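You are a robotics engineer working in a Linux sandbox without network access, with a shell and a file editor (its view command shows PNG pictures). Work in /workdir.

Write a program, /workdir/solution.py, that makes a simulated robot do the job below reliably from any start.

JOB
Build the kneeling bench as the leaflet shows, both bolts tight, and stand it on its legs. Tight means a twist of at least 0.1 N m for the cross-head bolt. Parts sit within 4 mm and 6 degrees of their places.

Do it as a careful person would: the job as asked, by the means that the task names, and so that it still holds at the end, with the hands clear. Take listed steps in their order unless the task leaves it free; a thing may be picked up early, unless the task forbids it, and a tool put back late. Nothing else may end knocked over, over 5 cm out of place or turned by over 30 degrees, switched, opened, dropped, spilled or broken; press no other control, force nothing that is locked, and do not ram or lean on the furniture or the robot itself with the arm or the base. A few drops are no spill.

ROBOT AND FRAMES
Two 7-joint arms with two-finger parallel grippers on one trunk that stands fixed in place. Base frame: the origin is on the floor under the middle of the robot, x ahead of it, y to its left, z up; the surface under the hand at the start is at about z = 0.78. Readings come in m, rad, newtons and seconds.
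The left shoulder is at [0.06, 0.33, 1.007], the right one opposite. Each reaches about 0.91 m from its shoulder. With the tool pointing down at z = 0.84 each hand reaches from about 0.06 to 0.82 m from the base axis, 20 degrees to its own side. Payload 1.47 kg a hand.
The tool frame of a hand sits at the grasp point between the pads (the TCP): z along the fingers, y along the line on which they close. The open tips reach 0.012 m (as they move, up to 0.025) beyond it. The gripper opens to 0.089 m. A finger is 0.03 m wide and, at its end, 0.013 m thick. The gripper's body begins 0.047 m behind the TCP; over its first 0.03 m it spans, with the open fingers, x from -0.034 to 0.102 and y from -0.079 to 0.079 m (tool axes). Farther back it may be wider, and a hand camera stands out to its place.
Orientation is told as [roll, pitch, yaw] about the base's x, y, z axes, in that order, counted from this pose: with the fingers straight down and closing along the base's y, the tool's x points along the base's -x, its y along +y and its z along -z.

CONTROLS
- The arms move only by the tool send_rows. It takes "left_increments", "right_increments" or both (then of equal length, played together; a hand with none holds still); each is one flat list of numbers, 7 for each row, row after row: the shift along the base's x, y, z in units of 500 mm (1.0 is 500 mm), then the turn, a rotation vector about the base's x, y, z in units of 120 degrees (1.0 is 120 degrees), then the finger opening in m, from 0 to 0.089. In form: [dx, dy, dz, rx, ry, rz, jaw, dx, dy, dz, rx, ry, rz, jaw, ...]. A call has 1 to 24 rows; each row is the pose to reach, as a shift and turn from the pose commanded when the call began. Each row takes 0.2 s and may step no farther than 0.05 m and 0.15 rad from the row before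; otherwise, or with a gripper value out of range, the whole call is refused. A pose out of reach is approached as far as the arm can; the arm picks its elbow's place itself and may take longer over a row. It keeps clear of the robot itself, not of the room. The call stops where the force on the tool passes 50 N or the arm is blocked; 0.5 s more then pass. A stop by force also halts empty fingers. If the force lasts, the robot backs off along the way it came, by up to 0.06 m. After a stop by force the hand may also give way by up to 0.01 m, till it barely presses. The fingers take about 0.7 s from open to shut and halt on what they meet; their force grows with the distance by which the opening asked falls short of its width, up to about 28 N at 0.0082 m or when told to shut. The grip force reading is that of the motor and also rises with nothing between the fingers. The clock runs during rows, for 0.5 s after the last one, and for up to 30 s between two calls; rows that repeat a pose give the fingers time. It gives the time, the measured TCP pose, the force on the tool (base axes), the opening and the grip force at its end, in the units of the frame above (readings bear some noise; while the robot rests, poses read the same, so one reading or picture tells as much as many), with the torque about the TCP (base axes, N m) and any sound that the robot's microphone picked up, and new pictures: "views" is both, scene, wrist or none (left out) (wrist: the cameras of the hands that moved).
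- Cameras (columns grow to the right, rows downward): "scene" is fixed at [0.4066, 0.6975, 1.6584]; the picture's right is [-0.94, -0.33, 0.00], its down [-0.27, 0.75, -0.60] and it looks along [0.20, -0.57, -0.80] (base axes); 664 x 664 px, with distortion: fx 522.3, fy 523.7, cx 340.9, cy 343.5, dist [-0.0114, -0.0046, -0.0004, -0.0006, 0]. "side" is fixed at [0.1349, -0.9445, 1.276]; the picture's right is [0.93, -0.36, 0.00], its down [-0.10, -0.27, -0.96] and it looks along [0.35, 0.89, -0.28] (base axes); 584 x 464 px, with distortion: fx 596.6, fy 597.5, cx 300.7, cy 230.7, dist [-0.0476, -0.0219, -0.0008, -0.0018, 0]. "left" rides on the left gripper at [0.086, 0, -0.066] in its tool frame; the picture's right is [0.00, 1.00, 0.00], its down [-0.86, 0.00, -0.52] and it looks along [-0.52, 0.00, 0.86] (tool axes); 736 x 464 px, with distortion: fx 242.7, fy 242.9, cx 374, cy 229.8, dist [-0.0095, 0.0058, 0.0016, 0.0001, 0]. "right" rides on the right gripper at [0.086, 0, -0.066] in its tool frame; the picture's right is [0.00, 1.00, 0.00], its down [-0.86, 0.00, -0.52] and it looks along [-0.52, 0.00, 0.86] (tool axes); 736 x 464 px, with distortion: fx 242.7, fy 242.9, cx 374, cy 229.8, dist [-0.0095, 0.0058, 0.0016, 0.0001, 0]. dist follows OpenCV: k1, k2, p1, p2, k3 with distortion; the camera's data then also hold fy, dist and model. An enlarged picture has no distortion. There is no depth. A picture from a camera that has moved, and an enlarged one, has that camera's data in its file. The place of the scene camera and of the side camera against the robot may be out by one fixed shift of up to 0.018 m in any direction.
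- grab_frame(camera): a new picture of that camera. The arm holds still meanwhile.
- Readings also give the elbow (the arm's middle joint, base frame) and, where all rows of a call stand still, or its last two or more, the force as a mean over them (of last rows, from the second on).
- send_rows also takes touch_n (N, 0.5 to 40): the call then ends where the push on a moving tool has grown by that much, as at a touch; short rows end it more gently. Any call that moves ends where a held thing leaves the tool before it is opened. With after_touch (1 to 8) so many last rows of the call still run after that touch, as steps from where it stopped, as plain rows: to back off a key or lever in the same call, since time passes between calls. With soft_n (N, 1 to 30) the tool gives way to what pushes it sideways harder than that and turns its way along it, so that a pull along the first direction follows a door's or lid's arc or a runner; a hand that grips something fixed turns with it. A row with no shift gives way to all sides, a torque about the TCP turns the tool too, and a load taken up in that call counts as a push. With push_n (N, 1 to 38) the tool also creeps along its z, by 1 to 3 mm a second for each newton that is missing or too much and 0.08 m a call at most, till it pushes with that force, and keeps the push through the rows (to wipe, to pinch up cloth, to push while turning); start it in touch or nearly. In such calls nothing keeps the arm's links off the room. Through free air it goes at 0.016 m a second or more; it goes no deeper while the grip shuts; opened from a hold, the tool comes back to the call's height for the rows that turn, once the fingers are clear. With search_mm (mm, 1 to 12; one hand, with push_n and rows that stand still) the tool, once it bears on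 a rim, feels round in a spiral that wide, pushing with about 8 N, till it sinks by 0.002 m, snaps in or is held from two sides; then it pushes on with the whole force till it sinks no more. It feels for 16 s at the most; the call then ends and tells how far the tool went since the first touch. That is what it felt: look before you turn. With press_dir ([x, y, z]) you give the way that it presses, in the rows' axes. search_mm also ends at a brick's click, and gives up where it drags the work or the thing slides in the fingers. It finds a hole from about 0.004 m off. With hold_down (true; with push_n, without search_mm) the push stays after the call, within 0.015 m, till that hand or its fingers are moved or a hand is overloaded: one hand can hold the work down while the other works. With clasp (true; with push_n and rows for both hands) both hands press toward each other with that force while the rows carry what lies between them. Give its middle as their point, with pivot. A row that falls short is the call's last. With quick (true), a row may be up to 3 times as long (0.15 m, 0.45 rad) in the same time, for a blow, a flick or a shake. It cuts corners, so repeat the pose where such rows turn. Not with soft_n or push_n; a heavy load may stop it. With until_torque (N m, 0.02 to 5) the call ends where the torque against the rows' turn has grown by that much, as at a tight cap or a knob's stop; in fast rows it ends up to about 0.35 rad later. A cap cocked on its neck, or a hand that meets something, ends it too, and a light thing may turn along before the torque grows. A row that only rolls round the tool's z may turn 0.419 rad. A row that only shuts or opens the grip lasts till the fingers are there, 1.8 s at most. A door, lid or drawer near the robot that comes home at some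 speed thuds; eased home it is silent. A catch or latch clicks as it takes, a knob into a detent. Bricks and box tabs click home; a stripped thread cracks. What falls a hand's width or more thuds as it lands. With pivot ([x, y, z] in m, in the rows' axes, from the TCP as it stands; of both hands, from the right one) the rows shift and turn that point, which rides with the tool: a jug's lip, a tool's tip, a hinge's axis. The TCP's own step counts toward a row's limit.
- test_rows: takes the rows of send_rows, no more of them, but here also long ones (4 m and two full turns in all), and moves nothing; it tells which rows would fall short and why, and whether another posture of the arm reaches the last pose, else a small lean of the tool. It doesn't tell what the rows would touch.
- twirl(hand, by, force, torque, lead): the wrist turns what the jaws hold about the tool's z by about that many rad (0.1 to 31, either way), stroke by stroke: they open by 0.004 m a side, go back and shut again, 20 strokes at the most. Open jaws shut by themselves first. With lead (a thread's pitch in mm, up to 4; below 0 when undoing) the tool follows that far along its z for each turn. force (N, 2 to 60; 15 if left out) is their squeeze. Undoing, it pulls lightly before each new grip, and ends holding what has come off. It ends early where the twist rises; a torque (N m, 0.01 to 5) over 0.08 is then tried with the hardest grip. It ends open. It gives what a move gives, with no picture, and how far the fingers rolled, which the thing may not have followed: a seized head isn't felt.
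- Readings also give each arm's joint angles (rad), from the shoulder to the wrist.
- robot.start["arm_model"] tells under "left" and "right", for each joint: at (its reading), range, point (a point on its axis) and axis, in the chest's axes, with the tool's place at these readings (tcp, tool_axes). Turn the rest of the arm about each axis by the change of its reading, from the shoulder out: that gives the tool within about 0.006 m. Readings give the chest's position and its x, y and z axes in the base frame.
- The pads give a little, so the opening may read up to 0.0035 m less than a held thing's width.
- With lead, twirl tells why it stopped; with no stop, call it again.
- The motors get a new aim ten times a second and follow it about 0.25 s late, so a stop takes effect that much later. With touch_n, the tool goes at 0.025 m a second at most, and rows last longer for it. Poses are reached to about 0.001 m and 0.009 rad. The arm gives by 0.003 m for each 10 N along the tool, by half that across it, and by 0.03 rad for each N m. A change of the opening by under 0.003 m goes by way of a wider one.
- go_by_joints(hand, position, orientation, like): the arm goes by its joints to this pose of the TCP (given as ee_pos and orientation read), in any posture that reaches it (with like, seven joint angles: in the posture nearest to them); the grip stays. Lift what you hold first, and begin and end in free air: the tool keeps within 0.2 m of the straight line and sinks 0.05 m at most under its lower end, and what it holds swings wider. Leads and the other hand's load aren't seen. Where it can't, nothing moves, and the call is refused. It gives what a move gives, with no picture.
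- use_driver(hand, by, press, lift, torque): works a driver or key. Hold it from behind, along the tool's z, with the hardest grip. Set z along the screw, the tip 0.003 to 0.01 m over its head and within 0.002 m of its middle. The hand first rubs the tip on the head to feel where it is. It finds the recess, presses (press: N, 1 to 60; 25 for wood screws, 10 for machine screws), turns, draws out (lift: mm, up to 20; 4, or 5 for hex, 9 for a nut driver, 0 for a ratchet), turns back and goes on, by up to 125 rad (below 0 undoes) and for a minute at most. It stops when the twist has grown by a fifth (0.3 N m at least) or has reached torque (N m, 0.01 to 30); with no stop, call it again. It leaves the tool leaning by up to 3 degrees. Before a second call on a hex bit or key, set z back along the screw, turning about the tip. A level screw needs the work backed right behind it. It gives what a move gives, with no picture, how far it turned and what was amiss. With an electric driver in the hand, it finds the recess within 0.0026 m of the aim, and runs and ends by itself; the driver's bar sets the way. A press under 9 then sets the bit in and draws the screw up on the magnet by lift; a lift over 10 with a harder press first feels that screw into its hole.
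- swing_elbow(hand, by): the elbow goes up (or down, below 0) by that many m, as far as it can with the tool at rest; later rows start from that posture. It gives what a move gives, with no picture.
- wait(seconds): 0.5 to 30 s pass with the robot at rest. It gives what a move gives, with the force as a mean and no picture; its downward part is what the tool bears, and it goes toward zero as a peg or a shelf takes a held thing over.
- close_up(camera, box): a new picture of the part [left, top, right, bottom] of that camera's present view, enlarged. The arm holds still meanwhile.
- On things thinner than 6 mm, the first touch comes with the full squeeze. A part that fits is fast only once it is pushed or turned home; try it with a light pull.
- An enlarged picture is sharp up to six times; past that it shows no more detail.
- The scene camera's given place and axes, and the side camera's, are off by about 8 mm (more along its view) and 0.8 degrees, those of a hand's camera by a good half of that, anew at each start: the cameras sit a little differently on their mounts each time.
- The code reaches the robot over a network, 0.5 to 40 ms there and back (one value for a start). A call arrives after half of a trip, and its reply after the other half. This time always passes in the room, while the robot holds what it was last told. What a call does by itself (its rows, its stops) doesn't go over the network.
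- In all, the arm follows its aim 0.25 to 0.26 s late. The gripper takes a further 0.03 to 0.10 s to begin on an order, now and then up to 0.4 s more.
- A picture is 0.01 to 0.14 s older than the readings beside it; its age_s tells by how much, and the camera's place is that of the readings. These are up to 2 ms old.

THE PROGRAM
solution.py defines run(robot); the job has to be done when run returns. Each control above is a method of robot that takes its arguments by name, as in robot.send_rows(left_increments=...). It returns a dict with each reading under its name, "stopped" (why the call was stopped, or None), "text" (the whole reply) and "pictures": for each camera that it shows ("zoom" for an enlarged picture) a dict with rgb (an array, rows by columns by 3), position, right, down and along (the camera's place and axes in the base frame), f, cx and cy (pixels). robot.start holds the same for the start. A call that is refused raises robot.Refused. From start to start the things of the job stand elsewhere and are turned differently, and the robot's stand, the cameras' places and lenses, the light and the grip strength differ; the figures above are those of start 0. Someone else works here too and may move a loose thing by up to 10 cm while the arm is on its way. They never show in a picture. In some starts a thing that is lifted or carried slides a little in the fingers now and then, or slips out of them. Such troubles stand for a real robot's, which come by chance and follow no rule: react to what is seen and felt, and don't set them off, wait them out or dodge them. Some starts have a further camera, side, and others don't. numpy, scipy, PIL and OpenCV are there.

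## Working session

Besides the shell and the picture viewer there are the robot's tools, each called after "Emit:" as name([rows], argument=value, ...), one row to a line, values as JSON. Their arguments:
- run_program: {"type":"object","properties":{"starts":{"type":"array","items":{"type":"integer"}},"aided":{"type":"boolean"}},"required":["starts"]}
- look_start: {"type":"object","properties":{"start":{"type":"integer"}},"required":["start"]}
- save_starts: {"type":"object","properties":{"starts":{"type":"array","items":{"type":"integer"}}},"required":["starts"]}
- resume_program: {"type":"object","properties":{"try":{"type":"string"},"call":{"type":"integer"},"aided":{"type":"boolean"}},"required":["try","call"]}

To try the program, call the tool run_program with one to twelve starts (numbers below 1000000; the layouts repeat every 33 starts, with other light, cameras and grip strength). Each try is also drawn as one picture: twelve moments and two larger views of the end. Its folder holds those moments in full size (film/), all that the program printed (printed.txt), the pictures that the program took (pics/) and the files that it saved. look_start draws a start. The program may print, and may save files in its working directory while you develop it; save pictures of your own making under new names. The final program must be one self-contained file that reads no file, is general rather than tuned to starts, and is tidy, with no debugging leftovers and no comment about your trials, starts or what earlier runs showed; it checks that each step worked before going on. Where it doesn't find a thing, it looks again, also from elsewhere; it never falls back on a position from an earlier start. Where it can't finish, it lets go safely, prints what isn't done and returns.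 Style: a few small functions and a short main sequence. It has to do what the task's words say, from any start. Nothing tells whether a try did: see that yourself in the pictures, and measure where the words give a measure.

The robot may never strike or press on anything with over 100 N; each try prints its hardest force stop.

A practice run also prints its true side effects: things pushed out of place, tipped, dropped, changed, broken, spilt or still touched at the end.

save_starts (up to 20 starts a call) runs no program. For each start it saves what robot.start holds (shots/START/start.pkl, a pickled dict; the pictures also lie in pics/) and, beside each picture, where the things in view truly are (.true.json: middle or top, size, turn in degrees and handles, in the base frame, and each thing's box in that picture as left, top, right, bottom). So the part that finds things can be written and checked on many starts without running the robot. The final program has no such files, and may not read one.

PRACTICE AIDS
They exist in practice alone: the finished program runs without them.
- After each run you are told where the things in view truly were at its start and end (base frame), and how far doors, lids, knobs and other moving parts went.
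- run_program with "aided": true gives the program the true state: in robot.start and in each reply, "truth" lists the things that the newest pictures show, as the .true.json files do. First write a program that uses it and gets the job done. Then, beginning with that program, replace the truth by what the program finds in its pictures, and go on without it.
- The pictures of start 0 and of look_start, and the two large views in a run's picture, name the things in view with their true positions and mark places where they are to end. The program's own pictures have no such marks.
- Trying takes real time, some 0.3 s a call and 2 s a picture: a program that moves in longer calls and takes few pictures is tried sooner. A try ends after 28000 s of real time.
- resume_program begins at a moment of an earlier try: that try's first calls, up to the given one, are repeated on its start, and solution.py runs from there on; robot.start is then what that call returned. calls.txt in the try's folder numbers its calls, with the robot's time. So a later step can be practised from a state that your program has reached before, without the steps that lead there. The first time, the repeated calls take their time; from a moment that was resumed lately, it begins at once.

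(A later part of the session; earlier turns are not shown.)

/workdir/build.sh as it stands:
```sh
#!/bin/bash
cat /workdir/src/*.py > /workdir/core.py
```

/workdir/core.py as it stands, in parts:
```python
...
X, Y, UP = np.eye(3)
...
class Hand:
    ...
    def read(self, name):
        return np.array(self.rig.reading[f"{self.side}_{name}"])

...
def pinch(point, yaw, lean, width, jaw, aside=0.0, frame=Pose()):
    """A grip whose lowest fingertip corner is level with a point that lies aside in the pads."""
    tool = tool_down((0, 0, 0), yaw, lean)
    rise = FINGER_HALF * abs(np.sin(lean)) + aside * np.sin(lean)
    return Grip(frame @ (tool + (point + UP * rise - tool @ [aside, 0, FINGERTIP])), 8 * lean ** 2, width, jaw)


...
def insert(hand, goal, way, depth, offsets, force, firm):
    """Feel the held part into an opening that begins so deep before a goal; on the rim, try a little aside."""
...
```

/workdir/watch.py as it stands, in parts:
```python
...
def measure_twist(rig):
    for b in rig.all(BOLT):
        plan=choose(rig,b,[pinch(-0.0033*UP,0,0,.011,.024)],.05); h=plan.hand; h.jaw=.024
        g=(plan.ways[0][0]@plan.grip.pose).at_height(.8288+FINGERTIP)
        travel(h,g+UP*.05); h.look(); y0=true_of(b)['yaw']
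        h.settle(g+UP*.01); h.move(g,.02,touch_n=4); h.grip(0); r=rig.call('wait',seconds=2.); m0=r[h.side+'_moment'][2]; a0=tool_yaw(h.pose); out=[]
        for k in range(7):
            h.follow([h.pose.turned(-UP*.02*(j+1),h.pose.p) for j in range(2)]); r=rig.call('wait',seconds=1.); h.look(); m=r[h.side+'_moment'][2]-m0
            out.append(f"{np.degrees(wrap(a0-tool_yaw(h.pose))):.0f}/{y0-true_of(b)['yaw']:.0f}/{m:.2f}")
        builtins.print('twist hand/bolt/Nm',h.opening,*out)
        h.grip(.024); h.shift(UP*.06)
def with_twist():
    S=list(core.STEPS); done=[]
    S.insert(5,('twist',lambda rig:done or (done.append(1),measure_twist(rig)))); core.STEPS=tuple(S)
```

```bash
cd /workdir; ls runs | tr '\n' ' ' | fold -w 220; echo; grep -l use_driver runs/*/calls.txt | tr '\n' ' '; echo; cat exp_tight.py; grep -h -i "driver" runs/0[01]*/printed.txt | cut -c1-260 | head -40
```

```text
002_start0 003_start0 004_start0 005_start0 006_start0 007_start0 007_start1 007_start14 007_start15 007_start2 007_start5 007_start6 007_start8 008_start6 009_start6 010_start6 011_start6 012_start6 013_start6 014_start
6 015_start6 016_start6 017_start6 018_start6 019_start6 020_start6 021_start6 022_start1 022_start6 023_start6 024_start6 025_start6 026_start6 027_start10 027_start2 027_start3 027_start6 028_start0 028_start1 028_star
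t11 028_start4 028_start5 028_start7 028_start8 028_start9 029_start11 030_start11 031_start11 032_start12 032_start13 032_start14 032_start15 032_start16 032_start17 032_start18 032_start19 033_start16 034_start18 034_s
tart19 034_start3 034_start6 035_start18 035_start19 035_start3 035_start33 035_start34 035_start35 035_start37 035_start38 035_start40 035_start6 036_start34 
runs/015_start6/calls.txt runs/016_start6/calls.txt runs/017_start6/calls.txt runs/019_start6/calls.txt runs/021_start6/calls.txt 
import spy,core
from spy import *
def run(robot):
    rig=spy.resume(robot,'032_start16/rec/047'); R=rig.robot
    d=rig.one(DRIVER); d.put(d.pose.at_height(DRIVER_TIP))
    tp=lambda b:(R.grab_frame(camera='scene'),true_of(b) and (true_of(b)['centre'][2],true_of(b)['yaw']))[1]
    for b in rig.all(BOLT):
        h=rig.hands[0]; h.jaw=.024
        R.grab_frame(camera='scene'); t=true_of(b); c=at_height(t['centre'],.8288) if t else b.pose.p
        g=pinch(c,heading(-rig.front.y)+.9,0)[0]
        travel(h,g+UP*.05); h.look(); t=true_of(b); g=pinch(at_height(t['centre'],.8288),heading(-rig.front.y)+.9,0)[0]
        h.settle(g+UP*.01); h.move(g,.02,touch_n=4); h.grip(0); r=rig.call('wait',seconds=1.); log('grip',h.opening,r['left_moment'],t['yaw'])
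        for k in range(12):
            h.follow([h.pose.turned(-UP*.02*(j+1),h.pose.p) for j in range(4)]); r=rig.call('wait',seconds=.5); h.look(); log(k,h.read('orientation'),r['left_moment'],true_of(b)['yaw'])
        h.grip(.024); h.shift(UP*.06)
```

```bash
cd /workdir; for r in 015 016 017 019 021; do echo == $r; ls runs/${r}_start6; grep -n use_driver runs/${r}_start6/calls.txt | cut -c1-200 | head -4; cut -c1-330 runs/${r}_start6/printed.txt | head -14; done; ls runs/033_start16; cut -c1-200 runs/033_start16/log.txt | head -50
```

```text
== 015
calls.txt
film.png
log.txt
printed.txt
solution.py
295:295 456.1 s use_driver
300:300 522.9 s use_driver
305:305 555.5 s use_driver
309:309 578.1 s use_driver
== 016
calls.txt
film.png
log.txt
printed.txt
solution.py
206:206 314.6 s use_driver
211:211 375.4 s use_driver
== 017
calls.txt
film.png
log.txt
printed.txt
solution.py
198:198 297.2 s use_driver
203:203 352.6 s use_driver
208:208 377.4 s use_driver
== 019
calls.txt
film.png
log.txt
printed.txt
solution.py
198:198 285.1 s use_driver
203:203 336.6 s use_driver
208:208 363.3 s use_driver
Traceback (most recent call last):
  File "solution.py", line 20, in run
    swing(h,seat,grip,0,np.radians(92)); zoom(rig,'side',seat.p,200)
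    ~~~~~^^^^^^^^^^^^^^^^^^^^^^^^^^^^^^
  File "solution.py", line 12, in swing
    s=h.follow(P[k:k+6]); show(h,'swing'); truth(h.rig,'seat')
  File "/workdir/core.py", line 216, in follow
    reply = self.rig.call("send_rows", **self.rows(poses[:count]), **options)
  File "/workdir/core.py", line 281, in call
    self.reading = getattr(self.robot, name)(**arguments)
== 021
calls.txt
film.png
log.txt
printed.txt
solution.py
198:198 297.2 s use_driver
203:203 352.6 s use_driver
208:208 377.4 s use_driver
calls.txt
film.png
log.txt
printed.txt
solution.py
  6 497.8      l {} [0.4908, 0.2043, 0.8814] F [-0.2, 2.5, -0.4] M [-0.16, 0.02, 0.0] jaw 0.024 stopped in row 2 (left hand): the force on the tool passed its limit at 62 N (the readings are from afte
```

```bash
cd /workdir; for r in 015 016 017 019 021; do echo == $r; grep -i -A3 "use_driver\|turned\|amiss" runs/${r}_start6/log.txt | cut -c1-420 | head -14; done; grep -h "push_n" runs/035_start3/log.txt | cut -c1-220
```

```text
== 015
drv 0.1 l 456.1 [0.3668, -0.0091, 0.9914] [-0.009, 0.028, -0.045] F [0.4, 0.2, -0.4] M [-0.01, 0.01, -0.02] jaw 0.0268 27.7 q [ 0.8 -0.   0.1  2.   0.   1.2 -2.4] turned: 1.937
[([0.361, -0.023, 0.812], -161.0)]
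drv 0.15 l 522.9 [0.3709, -0.0184, 0.9921] [-0.002, 0.026, -0.051] F [0.0, 0.3, -0.3] M [-0.01, 0.0, 0.01] jaw 0.0268 28.2 q [ 0.6 -0.   0.2  2.   0.   1.2 -2.4] turned: 1.937
[([0.36, -0.023, 0.812], -161.0)]
drv 0.2 l 555.5 [0.3601, -0.0193, 0.988] [0.002, 0.024, 1.648] F [-0.6, -0.4, 0.0] M [-0.01, 0.09, -0.01] jaw 0.0268 28.3 q [ 0.6 -0.1  0.3  2.   0.   1.1 -0.7] turned: 0.332 stopped: the twist has grown
[([0.36, -0.023, 0.812], -175.0)]
drv 0.3 l 578.1 [0.3596, -0.0192, 0.9882] [-0.007, 0.026, 1.389] F [0.5, 0.0, -0.6] M [0.02, -0.02, 0.01] jaw 0.0268 27.6 q [ 0.6 -0.1  0.3  2.1  0.   1.1 -0.9] turned: 0.908 stopped: the twist has grown
[([0.36, -0.023, 0.812], 171.0)]
drv 0.5 l 601.5 [0.3607, -0.0194, 0.9879] [-0.011, 0.028, 0.988] F [-0.6, 0.4, 0.0] M [-0.01, 0.01, 0.04] jaw 0.0268 28.0 q [ 0.5 -0.1  0.3  2.   0.   1.1 -1.3] turned: 0.908 stopped: the twist has grown
[([0.36, -0.023, 0.812], 152.0)]
== 016
drv l 314.6 [0.3602, -0.0238, 1.011] [-0.008, 0.009, 1.59] F [0.5, -1.0, -4.9] M [-0.07, -0.05, 0.01] jaw 0.0418 27.6 q [ 1.2 -0.1 -0.3  2.  -0.   1.2 -0.7] turned: 0.0 stopped: it turns freely and follows no thread
[([0.361, -0.023, 0.812], 173.0, 0), ([0.36, -0.024, 0.982], 1.0, 1)]
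drv l 375.4 [0.3582, -0.0227, 1.0038] [-0.011, 0.014, 1.586] F [-1.2, 0.5, -2.9] M [-0.03, 0.01, -0.04] jaw 0.0418 28.5 q [ 1.1 -0.1 -0.3  2.  -0.   1.2 -0.7] turned: 0.0 stopped: it turns freely and follows no thread
[([0.36, -0.022, 0.812], 171.0, 0), ([0.359, -0.022, 0.983], 1.0, 1)]
back l 389.2 [0.3591, 0.4157, 0.9732] [0.0, 0.007, 1.587] F [0.4, -1.9, -4.3] M [-0.2, 0.0, 0.04] jaw 0.0418 27.6 q [ 0.8 -0.9 -0.8  2.5 -0.6  1.4 -1.2]
[([0.36, -0.022, 0.812], 171.0, 0), ([0.363, 0.414, 0.939], 0.0, 2)]
== 017
drv l 297.2 [0.3596, -0.0226, 1.0043] [0.0, 0.011, -3.122] F [0.4, -0.3, -3.1] M [-0.01, -0.01, 0.01] jaw 0.042 27.5 q [ 0.7 -0.1  0.1  2.  -0.   1.2  0.9] turned: 0.0 stopped: it turns freely and follows no thread
[([0.361, -0.023, 0.812], -179.0, 0), ([0.359, -0.022, 0.984], 1.0, 0), ([0.36, -0.022, 0.88], -5501.1, None)]
drv l 352.6 [0.3619, -0.0214, 1.0041] [0.005, 0.0, -3.117] F [0.5, 0.0, -3.0] M [-0.02, 0.01, -0.03] jaw 0.042 28.1 q [ 0.7 -0.   0.2  2.   0.   1.2  0.9] stops so far: 1, the hardest at 50 N stopped: the force on the tool passed its limit at 50 N (the readings are from after the stop); the commanded pose is now the measured one turned: 0.0 stopped: it turns freely and follows no thread
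[([0.36, -0.022, 0.812], 178.0, 0), ([0.361, -0.021, 0.984], 1.0, 1), ([0.36, -0.022, 0.88], -9737.8, None)]
drv l 377.4 [0.3601, -0.0224, 1.0035] [-0.005, 0.003, -3.124] F [0.5, 0.4, -3.4] M [-0.01, 0.0, -0.02] jaw 0.042 28.6 q [ 0.7 -0.   0.2  2.   0.   1.2  0.9] stops so far: 2, the hardest at 50 N stopped: the force on the tool passed its limit at 50 N (the readings are from after the stop); the commanded pose is now the measured one turned: 0.0
[([0.359, -0.022, 0.812], 178.0, 0), ([0.359, -0.022, 0.983], 1.0, 0), ([0.359, -0.022, 0.879], -10793.0, None)]
back l 393.5 [0.3598, 0.4161, 0.9596] [0.0, 0.002, -3.126] F [-0.4, 0.2, -1.9] M [-0.03, 0.0, 0.0] jaw 0.042 28.1 q [ 0.4 -0.7 -0.6  2.6 -0.4  1.2  0.1] stops so far: 2, the hardest at 50 N stopped in row 17 (left hand): touch
[([0.359, -0.022, 0.812], 178.0, 0), ([0.361, 0.416, 0.939], 1.0, 1), ([0.359, 0.416, 0.835], -10811.4, None)]
== 019
== 021
339 504.0      l {'push_n': 11} [0.3925, -0.0657, 1.0214] F [-1.07, 0.88, 6.01] M [0.21, 0.23, -0.01] jaw 0.0422
340 506.1      l {'push_n': 11} [0.3923, -0.0658, 1.0197] F [-1.06, 1.04, 6.94] M [0.18, 0.22, 0.0] jaw 0.0422
341 508.2      l {'push_n': 11} [0.3924, -0.0657, 1.0173] F [-1.15, 1.1, 6.98] M [0.19, 0.22, 0.01] jaw 0.0422
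342 510.3      l {'push_n': 11} [0.3928, -0.0656, 1.0172] F [-0.31, 0.73, 7.57] M [-0.13, 0.34, 0.05] jaw 0.0422
343 512.4      l {'push_n': 11} [0.393, -0.066, 1.0163] F [0.41, 0.07, 7.73] M [0.15, -0.23, -0.03] jaw 0.0422
371 534.3      l {'push_n': 11} [0.3849, 0.1044, 1.0205] F [-1.67, 1.13, 6.1] M [0.21, 0.28, 0.03] jaw 0.0422
372 536.4      l {'push_n': 11} [0.3848, 0.1043, 1.0184] F [-1.44, 1.02, 6.78] M [0.23, 0.26, 0.05] jaw 0.0422
373 538.5      l {'push_n': 11} [0.3851, 0.1041, 1.0158] F [-1.29, 1.04, 6.92] M [0.17, 0.14, -0.02] jaw 0.0422
374 540.7      l {'push_n': 11} [0.3862, 0.1035, 1.0143] F [-0.75, 0.6, 7.65] M [-0.04, -0.08, 0.04] jaw 0.0422
375 542.8      l {'push_n': 11} [0.3857, 0.1035, 1.0139] F [0.72, -0.14, 7.55] M [-0.07, -0.21, 0.09] jaw 0.0422
376 544.9      l {'push_n': 11} [0.3856, 0.1036, 1.0142] F [0.58, -0.02, 7.65] M [0.02, -0.14, 0.04] jaw 0.0422
```

```bash
cd /workdir; python - <<'E'
s=open('watch.py').read()
s=s.replace("[pinch(-0.0033*UP,0,0,.011,.024)]","[pinch(0.003*UP,0,0,.011,.024)]")
s=s.replace("""    S.insert(5,('twist',lambda rig:done or (done.append(1),measure_twist(rig)))); core.STEPS=tuple(S)""",
"""    def step(rig):
        if not done:
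            done.append(1)
            try: measure_twist(rig)
            except (AttributeError,TypeError) as e: builtins.print('twist hook',repr(e))
    S.insert(5,('twist',step)); core.STEPS=tuple(S)""")
open('watch.py','w').write(s)
E
./build.sh; cat solution.py
```

```text
import sys; sys.path.insert(0,'/workdir')
import watch
watch.with_twist()
from spy import run
```

Emit:
run_program(starts=[67,71,73,83,85,68], aided=true)

```text
start 67: the program ran to its end; ended at 787 s after 578 calls; force stops 0; side effects: none; picture: runs/037_start67/film.png
truly, at the start (base frame, m): bench seat middle [0.308, -0.177, 0.79], turned -88.0 degrees; bench leg middle [0.516, -0.075, 0.881], turned -91.0 degrees; bench leg middle [0.515, -0.145, 0.881], turned 89.0 degrees; locking bar middle [0.596, 0.088, 0.789], turned -3.0 degrees; cross-head bolt middle [0.438, -0.012, 0.799], turned -157.0 degrees; cross-head bolt middle [0.482, -0.262, 0.799], turned 70.0 degrees; electric cross screwdriver middle [0.352, 0.173, 0.939], turned 0.0 degrees; cross screwdriver middle [0.435, 0.175, 0.881], turned 0.0 degrees; way bar (green end pushed in: it drives in; red: o middle [0.352, 0.169, 0.888], slid to 0.005 (shut -0.005, open 0.005); electric cross screwdriver shaft middle [0.352, 0.174, 0.835], turned to 0.0 degrees (shut 0.0, open 360.0); tool block middle [0.394, 0.174, 0.815], turned 0.0 degrees; leg holder middle [0.515, -0.135, 0.795], turned -91.0 degrees
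truly, at the end (base frame, m): bench seat middle [0.302, -0.135, 0.941], turned -89.0 degrees; bench leg middle [0.291, -0.295, 0.857], turned -89.0 degrees; bench leg middle [0.289, 0.025, 0.857], turned -89.0 degrees; locking bar middle [0.298, -0.134, 0.913], turned 90.0 degrees; cross-head bolt middle [0.3, -0.22, 0.919], turned 8.0 degrees; cross-head bolt middle [0.298, -0.05, 0.919], turned -127.0 degrees; electric cross screwdriver middle [0.352, 0.176, 0.939], turned 0.0 degrees; way bar (green end pushed in: it drives in; red: o middle [0.352, 0.17, 0.889], slid to 0.005 (shut -0.005, open 0.005); leg holder middle [0.515, -0.135, 0.795], turned -91.0 degrees; cross screwdriver middle [0.435, 0.174, 0.881], turned 0.0 degrees; tool block middle [0.394, 0.174, 0.815], turned 0.0 degrees
truly, parts that move: way bar (green end pushed in: it drives in; red: o slides from -5 (shut) to 5 (open) mm: 5 at the start, 5 to 5 on the way, 5 at the end; electric cross screwdriver shaft turns from 0 (shut) to 360 (open) degrees: 0 at the start, -11893.5 to 0.5 on the way, -11893.5 at the end; left prop table drawer slides from 0 (shut) to 705 (open) mm: 0 at the start, 0 to 0 on the way, 0 at the end; right prop table drawer slides from 0 (shut) to 705 (open) mm: 0 at the start, 0 to 0 on the way, 0 at the end
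twist hand/bolt/Nm 0.0104 2/0/0.03 5/0/0.01 7/0/0.02 9/1/-0.02 11/1/0.00 14/1/-0.01 16/1/0.02
twist hook AttributeError("'NoneType' object has no attribute 'jaw' and no __dict__ for setting new attributes")
Trouble with standing the bench up: the right arm stopped: out of reach
Trouble with standing the bench up: the right arm stopped: out of reach
Trouble with standing the bench up: the right arm stopped: out of reach
Trouble with standing the bench up: the right arm stopped: out of reach
FAIL Abort() ['print_']
sim 787 real 1308

start 71: the program ran to its end; ended at 1348 s after 633 calls; force stops 0; side effects: none; picture: runs/037_start71/film.png
truly, at the start (base frame, m): bench seat middle [0.368, 0.051, 0.79], turned -90.0 degrees; bench leg middle [0.595, 0.137, 0.881], turned -87.0 degrees; bench leg middle [0.599, 0.067, 0.881], turned 93.0 degrees; locking bar middle [0.678, 0.356, 0.789], turned 34.0 degrees; cross-head bolt middle [0.474, 0.227, 0.799], turned 85.0 degrees; cross-head bolt middle [0.598, -0.045, 0.799], turned 46.0 degrees; cross screwdriver middle [0.42, 0.354, 0.881], turned 2.0 degrees; electric cross screwdriver middle [0.339, 0.351, 0.939], turned 3.0 degrees; way bar (green end pushed in: it drives in; red: o middle [0.338, 0.346, 0.888], slid to 0.005 (shut -0.005, open 0.005); electric cross screwdriver shaft middle [0.337, 0.35, 0.835], turned to 0.6 degrees (shut 0.0, open 360.0); tool block middle [0.379, 0.352, 0.815], turned 2.0 degrees; flaxseed eye pillow middle [0.576, -0.425, 0.792]; leg holder middle [0.598, 0.077, 0.795], turned -87.0 degrees; cork yoga block middle [0.77, -0.45, 0.818], turned -2.0 degrees; left prop table drawer middle [0.622, 0.238, 0.663], slid to 0.0 (shut 0.0, open 0.705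)
truly, at the end (base frame, m): bench seat middle [0.443, 0.048, 0.807], turned -93.0 degrees; bench leg middle [0.434, 0.209, 0.89], turned -93.0 degrees; bench leg middle [0.416, -0.111, 0.89], turned -93.0 degrees; locking bar middle [0.436, 0.048, 0.835], turned 87.0 degrees; cross-head bolt middle [0.434, -0.037, 0.829], turned -148.0 degrees; cross-head bolt middle [0.443, 0.133, 0.828], turned 80.0 degrees; electric cross screwdriver middle [0.34, 0.348, 0.939], turned 1.0 degrees; way bar (green end pushed in: it drives in; red: o middle [0.338, 0.344, 0.888], slid to 0.005 (shut -0.005, open 0.005); cross screwdriver middle [0.42, 0.354, 0.881], turned 2.0 degrees; electric cross screwdriver shaft middle [0.337, 0.35, 0.835], turned to -7309.5 degrees (shut 0.0, open 360.0); leg holder middle [0.598, 0.077, 0.795], turned -87.0 degrees; tool block middle [0.379, 0.352, 0.815], turned 2.0 degrees
truly, parts that move: way bar (green end pushed in: it drives in; red: o slides from -5 (shut) to 5 (open) mm: 5 at the start, 5 to 5 on the way, 5 at the end; electric cross screwdriver shaft turns from 0 (shut) to 360 (open) degrees: 0.6 at the start, -7309.5 to 0.7 on the way, -7309.5 at the end; left prop table drawer slides from 0 (shut) to 705 (open) mm: 0 at the start, 0 to 0 on the way, 0 at the end
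twist hand/bolt/Nm 0.0108 2/1/0.01 5/2/-0.03 7/2/0.02 9/2/0.01 12/3/-0.01 14/3/-0.01 16/3/-0.01
twist hook AttributeError("'NoneType' object has no attribute 'jaw' and no __dict__ for setting new attributes")
Trouble with standing the bench up: the right arm stopped: stopped in row 23 (right hand): the held thing left the tool; the comma
#63 locate seat moved 79.8 err [  2.8  25.6 -17. ] yaw 86.8/-93.0 tilt 0.0/12 q [0.22, 0.16] max 0.
Trouble with standing the bench up: the seat is not to be seen
#64 locate seat moved 19.2 err [  1.6   6.4 -17. ] yaw 86.7/-93.0 tilt 0.0/12 q [0.28, 0.24] max 0.
Trouble with standing the bench up: the seat is not to be seen
#65 locate seat moved 18.2 err [  2.7  24.6 -17. ] yaw 86.4/-93.0 tilt 0.0/12 q [0.26, 0.24] max 0.
Trouble with standing the bench up: the seat is not to be seen
FAIL Abort() ['print_']
sim 1348 real 2352

start 73: the program ran to its end; ended at 691 s after 484 calls; force stops 0; side effects: none; picture: runs/037_start73/film.png
truly, at the start (base frame, m): bench seat middle [0.449, 0.094, 0.79], turned -91.0 degrees; bench leg middle [0.682, 0.287, 0.881], turned -101.0 degrees; bench leg middle [0.668, 0.218, 0.881], turned 79.0 degrees; locking bar middle [0.71, 0.379, 0.789], turned -2.0 degrees; cross-head bolt middle [0.592, 0.025, 0.799], turned -154.0 degrees; cross-head bolt middle [0.78, 0.09, 0.799], turned 158.0 degrees; electric cross screwdriver middle [0.546, 0.469, 0.939], turned 15.0 degrees; way bar (green end pushed in: it drives in; red: o middle [0.547, 0.464, 0.888], slid to 0.005 (shut -0.005, open 0.005); electric cross screwdriver shaft middle [0.546, 0.47, 0.835], turned to 0.0 degrees (shut 0.0, open 360.0); cross screwdriver middle [0.627, 0.491, 0.881], turned 15.0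 degrees; leg holder middle [0.67, 0.228, 0.795], turned -101.0 degrees; tool block middle [0.587, 0.481, 0.815], turned 15.0 degrees; flaxseed eye pillow middle [0.676, -0.325, 0.792]
truly, at the end (base frame, m): bench seat middle [0.45, 0.092, 0.941], turned -91.0 degrees; bench leg middle [0.442, 0.253, 0.857], turned -91.0 degrees; bench leg middle [0.434, -0.067, 0.857], turned -91.0 degrees; locking bar middle [0.445, 0.092, 0.913], turned 89.0 degrees; electric cross screwdriver middle [0.548, 0.472, 0.939], turned 13.0 degrees; way bar (green end pushed in: it drives in; red: o middle [0.548, 0.466, 0.889], slid to 0.005 (shut -0.005, open 0.005); electric cross screwdriver shaft middle [0.546, 0.47, 0.835], turned to -7266.2 degrees (shut 0.0, open 360.0); cross screwdriver middle [0.629, 0.491, 0.881], turned 15.0 degrees; tool block middle [0.587, 0.48, 0.815], turned 15.0 degrees
truly, parts that move: way bar (green end pushed in: it drives in; red: o slides from -5 (shut) to 5 (open) mm: 5 at the start, 5 to 5 on the way, 5 at the end; electric cross screwdriver shaft turns from 0 (shut) to 360 (open) degrees: 0 at the start, -7266.2 to 0 on the way, -7266.2 at the end; right prop table drawer slides from 0 (shut) to 705 (open) mm: 0 at the start, 0 to 0 on the way, 0 at the end
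twist hook AttributeError("'NoneType' object has no attribute 'jaw' and no __dict__ for setting new attributes")
The bench is built, its bolts are tight and it stands on its legs.
sim 691 real 1074

start 83: the program ran to its end; ended at 510 s after 352 calls; force stops 0; side effects: none; picture: runs/037_start83/film.png
truly, at the start (base frame, m): bench seat middle [0.322, -0.183, 0.79], turned -88.0 degrees; bench leg middle [0.578, -0.143, 0.881], turned -113.0 degrees; bench leg middle [0.55, -0.208, 0.881], turned 67.0 degrees; locking bar middle [0.501, 0.085, 0.789], turned 0.0 degrees; cross-head bolt middle [0.562, 0.039, 0.799], turned -73.0 degrees; cross-head bolt middle [0.45, 0.033, 0.799], turned 129.0 degrees; cross screwdriver middle [0.372, 0.199, 0.881], turned 9.0 degrees; electric cross screwdriver middle [0.29, 0.184, 0.939], turned 9.0 degrees; way bar (green end pushed in: it drives in; red: o middle [0.291, 0.18, 0.888], slid to 0.005 (shut -0.005, open 0.005); tool block middle [0.332, 0.192, 0.815], turned 9.0 degrees; electric cross screwdriver shaft middle [0.29, 0.185, 0.835], turned to 0.0 degrees (shut 0.0, open 360.0); leg holder middle [0.554, -0.199, 0.795], turned -113.0 degrees; left prop table drawer middle [0.572, 0.038, 0.663], slid to 0.0 (shut 0.0, open 0.705); flaxseed eye pillow middle [0.526, -0.625, 0.792]
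truly, at the end (base frame, m): bench seat middle [0.318, -0.183, 0.79], turned -88.0 degrees; bench leg middle [0.311, -0.023, 0.875], turned -88.0 degrees; bench leg middle [0.325, -0.343, 0.875], turned -88.0 degrees; locking bar middle [0.318, -0.182, 0.819], turned 92.0 degrees; cross-head bolt middle [0.314, -0.098, 0.818], turned -70.0 degrees; cross-head bolt middle [0.321, -0.268, 0.818], turned 141.0 degrees; way bar (green end pushed in: it drives in; red: o middle [0.291, 0.18, 0.888], slid to 0.005 (shut -0.005, open 0.005); leg holder middle [0.554, -0.199, 0.795], turned -113.0 degrees; electric cross screwdriver middle [0.29, 0.184, 0.939], turned 9.0 degrees; electric cross screwdriver shaft middle [0.29, 0.185, 0.835], turned to 0.0 degrees (shut 0.0, open 360.0); cross screwdriver middle [0.372, 0.199, 0.881], turned 9.0 degrees; tool block middle [0.332, 0.192, 0.815], turned 9.0 degrees; left prop table drawer middle [0.572, 0.038, 0.663], slid to 0.0 (shut 0.0, open 0.705)
truly, parts that move: way bar (green end pushed in: it drives in; red: o slides from -5 (shut) to 5 (open) mm: 5 at the start, 5 to 5 on the way, 5 at the end; electric cross screwdriver shaft turns from 0 (shut) to 360 (open) degrees: 0 at the start, 0 to 0 on the way, 0 at the end; left prop table drawer slides from 0 (shut) to 705 (open) mm: 0 at the start, 0 to 0 on the way, 0 at the end; right prop table drawer slides from 0 (shut) to 705 (open) mm: 0 at the start, 0 to 0 on the way, 0 at the end
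#34 inspect bolt moved 12.7 err [ 1.4 -2.3 12.5] yaw 92.6/-70.0 tilt 0.0/0 q [0.73, 0.7] max 0.73
#41 sight bolt moved 11.7 err [13.1  2.3 12.5] yaw 2.6/-70.0 tilt 0.0/0 q [0.51] max 0.51
#42 locate bolt moved 18.9 err [0.4 0.6 0. ] yaw 92.4/-70.0 tilt 0.0/0 q [0.57, 0.39] max 0.57
FAIL AttributeError("'NoneType' object has no attribute 'pose'") ['set_bolts', 'pick', 'g', 'miss', 'true_of']
sim 510 real 787

start 85: the program ran to its end; ended at 674 s after 480 calls; force stops 0; side effects: none; picture: runs/037_start85/film.png
truly, at the start (base frame, m): bench seat middle [0.461, -0.333, 0.79], turned -138.0 degrees; bench leg middle [0.702, -0.371, 0.881], turned -134.0 degrees; bench leg middle [0.653, -0.421, 0.881], turned 46.0 degrees; locking bar middle [0.776, -0.216, 0.789], turned -42.0 degrees; cross-head bolt middle [0.719, -0.24, 0.799], turned 141.0 degrees; cross-head bolt middle [0.692, -0.261, 0.799], turned 35.0 degrees; leg holder middle [0.66, -0.414, 0.795], turned -134.0 degrees; flaxseed eye pillow middle [0.319, -0.778, 0.792]; rolled green yoga mat middle [0.663, -0.787, 0.841]
truly, at the end (base frame, m): bench seat middle [0.461, -0.33, 0.941], turned -139.0 degrees; bench leg middle [0.332, -0.426, 0.857], turned -139.0 degrees; bench leg middle [0.574, -0.216, 0.857], turned -139.0 degrees; locking bar middle [0.458, -0.327, 0.913], turned 41.0 degrees; cross-head bolt middle [0.523, -0.272, 0.919], turned 52.0 degrees; cross-head bolt middle [0.395, -0.383, 0.919], turned 79.0 degrees; flaxseed eye pillow middle [0.319, -0.778, 0.792]
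truly, parts that move: way bar (green end pushed in: it drives in; red: o slides from -5 (shut) to 5 (open) mm: 5 at the start, 5 to 5 on the way, 5 at the end; electric cross screwdriver shaft turns from 0 (shut) to 360 (open) degrees: 0 at the start, -6452 to 0 on the way, -6452 at the end; left prop table drawer slides from 0 (shut) to 705 (open) mm: 0 at the start, 0 to 0 on the way, 0 at the end; right prop table drawer slides from 0 (shut) to 705 (open) mm: 0 at the start, 0 to 0 on the way, 0 at the end
twist hand/bolt/Nm 0.0101 2/0/-0.01 5/0/0.00 7/0/-0.03 9/0/0.02 12/0/0.02 14/0/0.03 16/1/0.06
twist hook AttributeError("'NoneType' object has no attribute 'jaw' and no __dict__ for setting new attributes")
The bench is built, its bolts are tight and it stands on its legs.
sim 674 real 1094

start 68: the program ran to its end; ended at 594 s after 404 calls; force stops 0; side effects: none; picture: runs/037_start68/film.png
truly, at the start (base frame, m): bench seat middle [0.325, 0.024, 0.79], turned -91.0 degrees; bench leg middle [0.51, 0.112, 0.881], turned -84.0 degrees; bench leg middle [0.517, 0.042, 0.881], turned 96.0 degrees; locking bar middle [0.542, 0.278, 0.789], turned -1.0 degrees; cross-head bolt middle [0.568, 0.203, 0.799], turned -15.0 degrees; cross-head bolt middle [0.636, -0.011, 0.799], turned -46.0 degrees; electric cross screwdriver middle [0.364, 0.414, 0.939], turned -23.0 degrees; cross screwdriver middle [0.442, 0.383, 0.881], turned -22.0 degrees; way bar (green end pushed in: it drives in; red: o middle [0.362, 0.41, 0.888], slid to 0.005 (shut -0.005, open 0.005); tool block middle [0.403, 0.399, 0.815], turned -22.0 degrees; leg holder middle [0.516, 0.052, 0.795], turned -84.0 degrees; rolled green yoga mat middle [0.775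, -0.189, 0.841]; flaxseed eye pillow middle [0.526, -0.425, 0.792]
truly, at the end (base frame, m): bench seat middle [0.323, 0.024, 0.79], turned -91.0 degrees; bench leg middle [0.326, 0.184, 0.875], turned -91.0 degrees; bench leg middle [0.322, -0.136, 0.875], turned -91.0 degrees; locking bar middle [0.324, 0.024, 0.819], turned 89.0 degrees; cross-head bolt middle [0.325, 0.109, 0.818], turned -18.0 degrees; cross-head bolt middle [0.322, -0.061, 0.818], turned -60.0 degrees; leg holder middle [0.516, 0.052, 0.795], turned -84.0 degrees; electric cross screwdriver middle [0.364, 0.414, 0.939], turned -23.0 degrees; cross screwdriver middle [0.442, 0.383, 0.881], turned -22.0 degrees; way bar (green end pushed in: it drives in; red: o middle [0.362, 0.41, 0.888], slid to 0.005 (shut -0.005, open 0.005); flaxseed eye pillow middle [0.526, -0.425, 0.792]; electric cross screwdriver shaft middle [0.364, 0.415, 0.835], turned to 0.0 degrees (shut 0.0, open 360.0)
truly, parts that move: way bar (green end pushed in: it drives in; red: o slides from -5 (shut) to 5 (open) mm: 5 at the start, 5 to 5 on the way, 5 at the end; electric cross screwdriver shaft turns from 0 (shut) to 360 (open) degrees: 0 at the start, 0 to 0 on the way, 0 at the end; left prop table drawer slides from 0 (shut) to 705 (open) mm: 0 at the start, 0 to 0 on the way, 0 at the end
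Trouble with fitting the locking bar: the left arm stopped: stopped in row 9 (left hand): the held thing left the tool; the comman
#17 locate locking bar moved 167.4 err [ 0.7  0.3 -0. ] yaw -1.4/-1.0 tilt 0.0/0 q [0.23, 0.22] max
#45 inspect bolt moved 12.9 err [ 0.9 -2.9 12.5] yaw 89.1/-18.0 tilt 0.0/0 q [0.58, 0.58] max 0.63
#46 locate bolt moved 179.9 err [-160.5   72.8  -13.8] yaw 5.5/-18.0 tilt 85.9/0 q [0.51, 0.43] max
#47 sight bolt moved 180.2 err [-160.5   72.8  -13.8] yaw 5.5/-18.0 tilt 85.9/0 q [0.41] max 0.41
Trouble with putting the bolts in: no hand can get at the bolt
Trouble with putting the bolts in: no hand can get at the bolt
Trouble with putting the bolts in: no hand can get at the bolt
FAIL Abort() ['print_']
sim 594 real 924
```

```bash
cd /workdir; cat runs/015_start6/solution.py; cut -c1-260 runs/015_start6/log.txt | head -40; cat runs/016_start6/solution.py
```

```text
import sys; sys.path.insert(0,'/workdir')
from dev import *
def run(robot):
    rig,L,R,seat=resume6(robot)
    ax=seat.x
    tp=lambda:[(t['centre'],t['yaw']) for t in rig.robot.grab_frame(camera='scene')['truth'] if 'bolt' in t['name'] and t['centre'][2]>.8]
    H=seat@[-.085,0,.028]; R.jaw=.02
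    g=tool_down(H+UP*(.0245+.002),heading(ax)+1.3); R.move(g,.03,spin=R.spin_to(g)); R.settle(g)
    def back():
        R.grip(.02); a=tool_down(g.p,heading(ax)+1.3); d=wrap(tool_yaw(a)-tool_yaw(R.pose)-1.3)+1.3
        R.aim=R.pose; roll(R,-d); R.move(g,.03)
    for k in range(12):
        R.grip(0); s=roll(R,2.6,until_torque=.12); 
        if s: show(R,'early')
        back()
    log(tp())
    tq=.12
    for k in range(9):
        R.follow([R.aim]*5,push_n=3); show(R,'push'); R.grip(0); show(R,'grip')
        try: s=roll(R,2.6,.15,until_torque=tq,push_n=3)
        except robot.Refused as e: log(e); s=roll(R,2.6,.15,until_torque=tq)
        show(R,f'roll {tq}'); log(tp())
        if s and 'left the tool' in s: break
        if s: tq+=.04
        elif tq>.13: break
        back()
    R.grip(.02); R.look(H,.02); R.shift(UP*.2); park(R)
    D=np.array([.443,.417,.976])
    d=tool_down(D-UP*.03,0); L.jaw=.05; go(L,d,1.1); L.look(); L.grip(0); show(L,'driver'); L.shift(UP*.2,.1)
    T=truth(rig,'cross screwdriver')
    a=tool_down(H+UP*(.004+.16+.006),-1.2); L.move(a.at_height(1.15),spin=L.spin_to(a)); L.move(a,.1); L.settle(a); L.look(H,.03); T=truth(rig,'cross screwdriver'); zoom(rig,'side',H+UP*.03,50)
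    for tq in (.1,.15,.2,.3,.5):
        rig.call('use_driver',hand='left',by=3.,press=10.,lift=4.,torque=tq); show(L,f'drv {tq}'); log(tp()); L.aim=L.pose
        L.shift(UP*.008,.03); L.move(a,.05,spin=L.spin_to(a))
[([0.361, -0.023, 0.813], -166.0)]
push r 327.8 [0.3611, -0.0223, 0.8531] [0.0, 0.0, -0.333] F [-0.54, -0.62, 2.32] M [-0.01, 0.01, 0.01] jaw 0.0197 0.5 q [ 0.4  0.   0.4  2.4 -0.   0.8 -2. ]
grip r 328.7 [0.3611, -0.0225, 0.8531] [0.0, 0.0, -0.332] F [-0.69, -1.12, 2.88] M [0.0, 0.01, -0.05] jaw 0.0106 28.0 q [ 0.4  0.   0.4  2.4 -0.   0.8 -2. ]
roll 0.12 r 332.8 [0.3606, -0.0225, 0.853] [0.0, 0.0, -2.936] F [-0.7, -0.5, 3.3] M [0.0, 0.05, 0.02] jaw 0.0106 28.1 q [ 0.4  0.   0.3  2.4 -0.   0.7  0.6]
[([0.361, -0.023, 0.813], 41.0)]
push r 338.1 [0.361, -0.0227, 0.8531] [0.0, 0.0, -0.321] F [-0.65, -0.57, 2.99] M [0.04, 0.03, 0.02] jaw 0.0205 0.3 q [ 0.4  0.   0.4  2.4 -0.   0.8 -2. ]
grip r 339.2 [0.3611, -0.0225, 0.853] [0.0, 0.0, -0.321] F [-0.13, 0.01, 2.31] M [-0.02, 0.03, 0.01] jaw 0.0102 27.7 q [ 0.4  0.   0.4  2.4 -0.   0.7 -2. ]
roll 0.12 r 343.4 [0.3608, -0.0226, 0.8531] [-0.007, -0.002, -2.925] F [-2.6, 1.1, 2.9] M [0.0, 0.02, 0.06] jaw 0.0102 27.6 q [ 0.4  0.   0.4  2.4 -0.   0.7  0.6]
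[([0.361, -0.023, 0.813], -102.0)]
push r 349.0 [0.3613, -0.0233, 0.8533] [0.003, 0.002, -0.328] F [-0.54, -0.27, 2.34] M [-0.11, 0.02, -0.02] jaw 0.0204 0.2 q [ 0.4  0.   0.4  2.4 -0.   0.7 -2. ]
grip r 349.9 [0.3615, -0.0233, 0.8532] [0.001, 0.002, -0.328] F [-0.17, -0.43, 2.2] M [-0.08, 0.0, 0.0] jaw 0.0105 27.6 q [ 0.4  0.   0.4  2.4 -0.   0.7 -2. ]
roll 0.12 r 353.1 [0.3608, -0.023, 0.8531] [0.002, 0.005, -1.482] F [0.6, 0.1, 0.0] M [0.03, 0.06, -0.06] jaw 0.0105 28.1 q [ 0.4  0.   0.4  2.4 -0.   0.7 -0.9] stopped in row 9 (right hand): the torque grew by the amount asked; the commanded pose is now the m
[([0.361, -0.023, 0.812], -150.0)]
push r 357.5 [0.3611, -0.0227, 0.853] [0.0, 0.0, -0.33] F [-1.07, -0.56, 2.33] M [0.05, 0.02, 0.03] jaw 0.0202 0.1 q [ 0.4  0.   0.4  2.4 -0.   0.8 -2. ]
grip r 358.6 [0.361, -0.0231, 0.8529] [0.0, 0.0, -0.33] F [-1.44, -1.56, 2.74] M [-0.09, 0.0, 0.01] jaw 0.0108 28.1 q [ 0.4  0.   0.4  2.4 -0.   0.8 -2. ]
roll 0.16 r 364.4 [0.3611, -0.023, 0.8529] [0.002, 0.003, -2.925] F [-1.3, -0.8, 5.3] M [0.03, -0.01, 0.02] jaw 0.0106 27.9 q [ 0.4  0.   0.4  2.4 -0.   0.7  0.6]
[([0.361, -0.023, 0.812], -161.0)]
driver l 381.1 [0.4432, 0.4169, 0.9458] [-0.002, -0.002, 3.14] F [0.11, 0.05, 0.07] M [-0.01, -0.02, 0.01] jaw 0.0271 27.9 q [ 0.6 -0.3 -0.7  2.3 -0.2  1.1 -0. ]
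   TRUTH [('iver', [0.443, 0.417, 1.082], 1.0, 1), ('iver', [0.36, 0.415, 0.939], 1.0, 0), ('haft', [0.359, 0.416, 0.835], None, None)]
   TRUTH [('iver', [0.361, -0.022, 0.933], -68.0, 1), ('iver', [0.36, 0.415, 0.939], 1.0, 0)]
drv 0.1 l 456.1 [0.3668, -0.0091, 0.9914] [-0.009, 0.028, -0.045] F [0.4, 0.2, -0.4] M [-0.01, 0.01, -0.02] jaw 0.0268 27.7 q [ 0.8 -0.   0.1  2.   0.   1.2 -2.4] turned: 1.937
[([0.361, -0.023, 0.812], -161.0)]
drv 0.15 l 522.9 [0.3709, -0.0184, 0.9921] [-0.002, 0.026, -0.051] F [0.0, 0.3, -0.3] M [-0.01, 0.0, 0.01] jaw 0.0268 28.2 q [ 0.6 -0.   0.2  2.   0.   1.2 -2.4] turned: 1.937
[([0.36, -0.023, 0.812], -161.0)]
drv 0.2 l 555.5 [0.3601, -0.0193, 0.988] [0.002, 0.024, 1.648] F [-0.6, -0.4, 0.0] M [-0.01, 0.09, -0.01] jaw 0.0268 28.3 q [ 0.6 -0.1  0.3  2.   0.   1.1 -0.7] turned: 0.332 stopped: the twist has grown
[([0.36, -0.023, 0.812], -175.0)]
drv 0.3 l 578.1 [0.3596, -0.0192, 0.9882] [-0.007, 0.026, 1.389] F [0.5, 0.0, -0.6] M [0.02, -0.02, 0.01] jaw 0.0268 27.6 q [ 0.6 -0.1  0.3  2.1  0.   1.1 -0.9] turned: 0.908 stopped: the twist has grown
[([0.36, -0.023, 0.812], 171.0)]
drv 0.5 l 601.5 [0.3607, -0.0194, 0.9879] [-0.011, 0.028, 0.988] F [-0.6, 0.4, 0.0] M [-0.01, 0.01, 0.04] jaw 0.0268 28.0 q [ 0.5 -0.1  0.3  2.   0.   1.1 -1.3] turned: 0.908 stopped: the twist has grown
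[([0.36, -0.023, 0.812], 152.0)]
import sys; sys.path.insert(0,'/workdir')
from dev import *
def run(robot):
    rig,L,R,seat=resume6(robot)
    ax=seat.x
    tp=lambda:[(t['centre'],t['yaw'],t['tilt']) for t in rig.robot.grab_frame(camera='scene')['truth'] if ('bolt' in t['name'] and t['centre'][2]>.8) or t['name']=='electric cross screwdriver']
    H=seat@[-.085,0,.028]; R.jaw=.022
    R.shift(UP*.2); park(R)
    D=np.array([.36,.415,1.006])
    d=tool_down(D-UP*.03,np.radians(1-90)); L.jaw=.06; 
    L.move(d.at_height(1.12),spin=L.spin_to(d)); L.look(D-UP*.05,.08); zoom(rig,'scene',D-UP*.1,100); go(L,d,1.1); L.look(); L.grip(0); show(L,'driver'); d=L.pose; L.shift(UP*.01,.05); log(L.force()); L.shift(UP*.1,.1); L.look(); zoom(rig,'scene',D-UP*.1,100)
    L.shift(UP*.085,.1); log(tp())
    a=tool_down(H+UP*(.010+.19+.006),np.radians(-89)); L.move(a.at_height(1.17),spin=L.spin_to(a)); L.move(a,.1); L.settle(a); L.look(H,.03); log(tp()); zoom(rig,'scene',H+UP*.03,50)
    for k in range(2):
        rig.call('use_driver',hand='left',by=60.,press=10.,lift=4.,torque=.5); show(L,f'drv'); log(tp()); L.aim=L.pose
        L.shift(UP*.008,.03); L.look(H,.03); L.move(a+UP*-.005,.05,spin=L.spin_to(a))
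    L.move(a.at_height(1.17)); L.move(d.at_height(1.17),spin=L.spin_to(d)); L.move(d+UP*.075,.1); L.settle(d+UP*.075); L.look(); L.move(d+-UP*.003,.03,touch_n=6); show(L,'back'); L.grip(.06); L.shift(UP*.08); log(tp())
```

```bash
cd /workdir; grep -n "roll_bench\|PRINT" runs/037_start67/log.txt | cut -c1-220 | head; tail -42 runs/037_start67/log.txt | head -32 | cut -c1-250
```

```text
218:539 744.5 roll_bench
237:572 782.0 roll_bench
238:572 782.0 PRINT Trouble with standing the bench up: the right arm stopped: out of reach
239:572 782.0 ['run', 'stand_up', 'roll_bench', 'follow']
244:574 783.6 PRINT Trouble with standing the bench up: the right arm stopped: out of reach
250:576 785.2 PRINT Trouble with standing the bench up: the right arm stopped: out of reach
256:578 786.9 PRINT Trouble with standing the bench up: the right arm stopped: out of reach
576 785.2 back_away left [0.2991 0.4215 1.1495] lean 0.00 roll 0.6 q7 1.2 jaw 0.0583
578 786.9      r {'touch_n': 10} [0.1881, -0.1146, 0.9573] F [-0.3, -0.8, 0.5] M [-0.04, -0.02, 0.0] jaw 0.0417 right hand out of reach, approached as far as the arm can: row 2 (row 2: the arm would meet the robot's body; short by 0.008 m and 0.0 rad
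578 786.9 back_away right [ 0.1881 -0.1146  0.9573] lean 1.43 roll -0.8 q7 0.7 jaw 0.0417
578 786.9 recover
578 786.9 PRINT Trouble with standing the bench up: the right arm stopped: out of reach
578 786.9 ['run', 'recover', 'back_away', 'move', 'follow']
578 786.9 FAIL rkdir/core.py", line 1603, in run
    recover(rig)
    ~~~~~~~^^^^^
  File "/workdir/spy.py", line 57, in g
    try: return f(*a,**k)
                ~^^^^^^^^
  File "/workdir/core.py", line 1575, in recover
    back_away(hand)
    ~~~~~~~~~^^^^^^
  File "/workdir/spy.py", line 57, in g
    try: return f(*a,**k)
                ~^^^^^^^^
  File "/workdir/core.py", line 1569, in back_away
    hand.move(hand.drawn_in(hand.pose @ Pose(-0.06 * UP), 0.005), 0.025, touch_n=10)
    ~~~~~~~~~^^^^^^^^^^^^^^^^^^^^^^^^^^^^^^^^^^^^^^^^^^^^^^^^^^^^^^^^^^^^^^^^^^^^^^^
  File "/workdir/core.py", line 456, in move
    return self.follow(glide(self.pose, goal, speed, pivot=pivot), **options)
           ~~~~~~~~~~~^^^^^^^^^^^^^^^^^^^^^^^^^^^^^^^^^^^^^^^^^^^^^^^^^^^^^^^
  File "/workdir/core.py", line 451, in follow
    raise Trouble(f"the {self.side} arm stopped: {stopped or 'out of reach'}")
core.Trouble: the right arm stopped: out of reach

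During handling of the above exception, another exception occurred:

Traceback (most recent call last):
  File "/workdir/spy.py", line 64, in run
```

```bash
cd /workdir; for r in 018 020 022 023 024 025 026; do echo == $r; grep -c push_n runs/${r}_start6/solution.py; done; cat runs/018_start6/solution.py | tail -14 | cut -c1-260;  cut -c1-200 runs/018_start6/log.txt | head -40
```

```text
== 018
2
== 020
0
== 022
0
== 023
0
== 024
1
== 025
1
== 026
1
import sys; sys.path.insert(0,'/workdir')
from dev import *
def run(robot):
    rig,L,R,seat=resume6(robot)
    tp=lambda:[(t['centre'][2],t.get('yaw',t.get('now'))) for t in rig.robot.grab_frame(camera='scene')['truth'] if ('bolt' in t['name'] and t['centre'][2]>.8) or 'electric cross screwdriver' in t['name']]
    L.jaw=0
    L.shift(-UP*.012,.02,touch_n=2); show(L,'touch'); log(tp())
    for p in (3,5,7,9,10,12):
        L.follow([L.aim]*6,push_n=p); show(L,f'push {p}'); log(tp())
    for k in range(8):
        s=L.follow([L.aim@Pose(R=turn(UP*.004*(j+1))) for j in range(15)],push_n=14,until_torque=.15); show(L,'run'); log(tp())
        if s and k>4: break
touch l 257.6 [0.3606, -0.0231, 1.0107] [0.0, 0.004, -3.123] F [-0.5, -0.6, -1.9] M [-0.03, -0.04, -0.06] jaw 0.0422 27.7 q [ 0.7 -0.   0.1  2.   0.   1.2  0.9] stopped in row 6 (left hand): touch
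[(0.818, 177.0), (0.988, 1.0), (0.884, 0.1)]
push 3 l 259.4 [0.3605, -0.0227, 1.0106] [0.003, 0.005, -3.121] F [0.0, -0.02, 0.12] M [-0.07, 0.04, 0.03] jaw 0.0422 27.3 q [ 0.7 -0.1  0.1  2.   0.   1.2  0.9]
[(0.818, 177.0), (0.988, 1.0), (0.884, 0.1)]
push 5 l 261.1 [0.3606, -0.0229, 1.0106] [0.001, 0.005, -3.122] F [0.15, -0.26, 2.03] M [-0.03, -0.04, -0.01] jaw 0.0422 27.4 q [ 0.7 -0.   0.1  2.   0.   1.2  0.9]
[(0.818, 177.0), (0.988, 1.0), (0.884, 0.1)]
push 7 l 262.9 [0.3606, -0.0231, 1.0102] [0.001, 0.005, -3.121] F [-0.1, -0.17, 3.27] M [-0.01, 0.04, 0.0] jaw 0.0422 28.0 q [ 0.7 -0.   0.1  2.   0.   1.2  0.9]
[(0.818, 47.0), (0.987, 1.0), (0.883, -130.9)]
push 9 l 264.7 [0.3607, -0.0234, 1.0096] [0.0, 0.004, -3.121] F [-0.58, 0.2, 4.81] M [0.06, 0.05, 0.0] jaw 0.0422 28.1 q [ 0.7 -0.   0.1  2.   0.   1.2  0.9]
[(0.817, 63.0), (0.986, 1.0), (0.882, -474.8)]
push 10 l 266.5 [0.3606, -0.0232, 1.008] [0.002, 0.004, -3.121] F [-0.63, 0.28, 5.85] M [0.02, 0.06, 0.01] jaw 0.0422 28.1 q [ 0.7 -0.   0.1  2.   0.   1.2  0.9]
[(0.816, -84.0), (0.985, 1.0), (0.881, -982.3)]
push 12 l 268.2 [0.3609, -0.0233, 1.0063] [0.0, 0.004, -3.121] F [-0.86, 0.33, 7.61] M [0.09, 0.13, -0.01] jaw 0.0422 27.8 q [ 0.7 -0.   0.1  2.   0.   1.2  0.9]
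[(0.814, -55.0), (0.983, 1.0), (0.879, -1673.3)]
run l 272.6 [0.362, -0.023, 1.0044] [0.005, 0.007, 3.103] F [0.1, 1.8, 13.1] M [0.41, 0.38, 0.05] jaw 0.0422 27.9 q [ 0.7 -0.   0.1  2.   0.   1.2  0.8]
[(0.812, 179.0), (0.982, -2.0), (0.879, -3013.0)]
run l 277.0 [0.3608, -0.0235, 1.0032] [0.0, 0.007, 3.04] F [-0.6, 2.0, 15.2] M [0.6, 0.06, 0.04] jaw 0.0422 28.1 q [ 0.7 -0.   0.1  2.   0.   1.2  0.8]
[(0.812, 179.0), (0.982, -6.0), (0.878, -4081.5)]
run l 278.1 [0.3608, -0.0235, 1.0032] [-0.002, 0.007, 3.035] F [0.8, -0.1, 3.8] M [-0.04, -0.08, 0.01] jaw 0.0422 27.7 q [ 0.7 -0.   0.1  2.   0.   1.2  0.8] stops so far: 1, the hardest at 50 N stopp
[(0.812, 179.0), (0.982, -6.0), (0.879, -4296.7)]
run l 282.9 [0.3612, -0.0237, 1.0029] [-0.005, 0.009, 2.977] F [-1.1, 1.1, 12.7] M [0.24, 0.13, 0.03] jaw 0.0422 27.8 q [ 0.7 -0.   0.1  2.  -0.   1.2  0.7] stops so far: 1, the hardest at 50 N
[(0.812, 179.0), (0.982, -9.0), (0.879, -5358.8)]
run l 283.9 [0.3611, -0.0234, 1.0029] [-0.004, 0.009, 2.977] F [0.1, 0.0, 2.2] M [-0.03, -0.09, 0.02] jaw 0.0422 28.2 q [ 0.7 -0.   0.1  2.  -0.   1.2  0.7] stops so far: 2, the hardest at 50 N stoppe
[(0.812, 179.0), (0.982, -9.0), (0.879, -5546.7)]
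run l 288.2 [0.3613, -0.0238, 1.0029] [-0.005, 0.009, 2.925] F [-0.1, 0.1, 3.2] M [-0.04, -0.07, 0.03] jaw 0.0422 28.2 q [ 0.7 -0.   0.1  2.  -0.   1.2  0.7] stops so far: 3, the hardest at 50 N stopp
[(0.812, 179.0), (0.982, -12.0), (0.879, -6446.9)]
```

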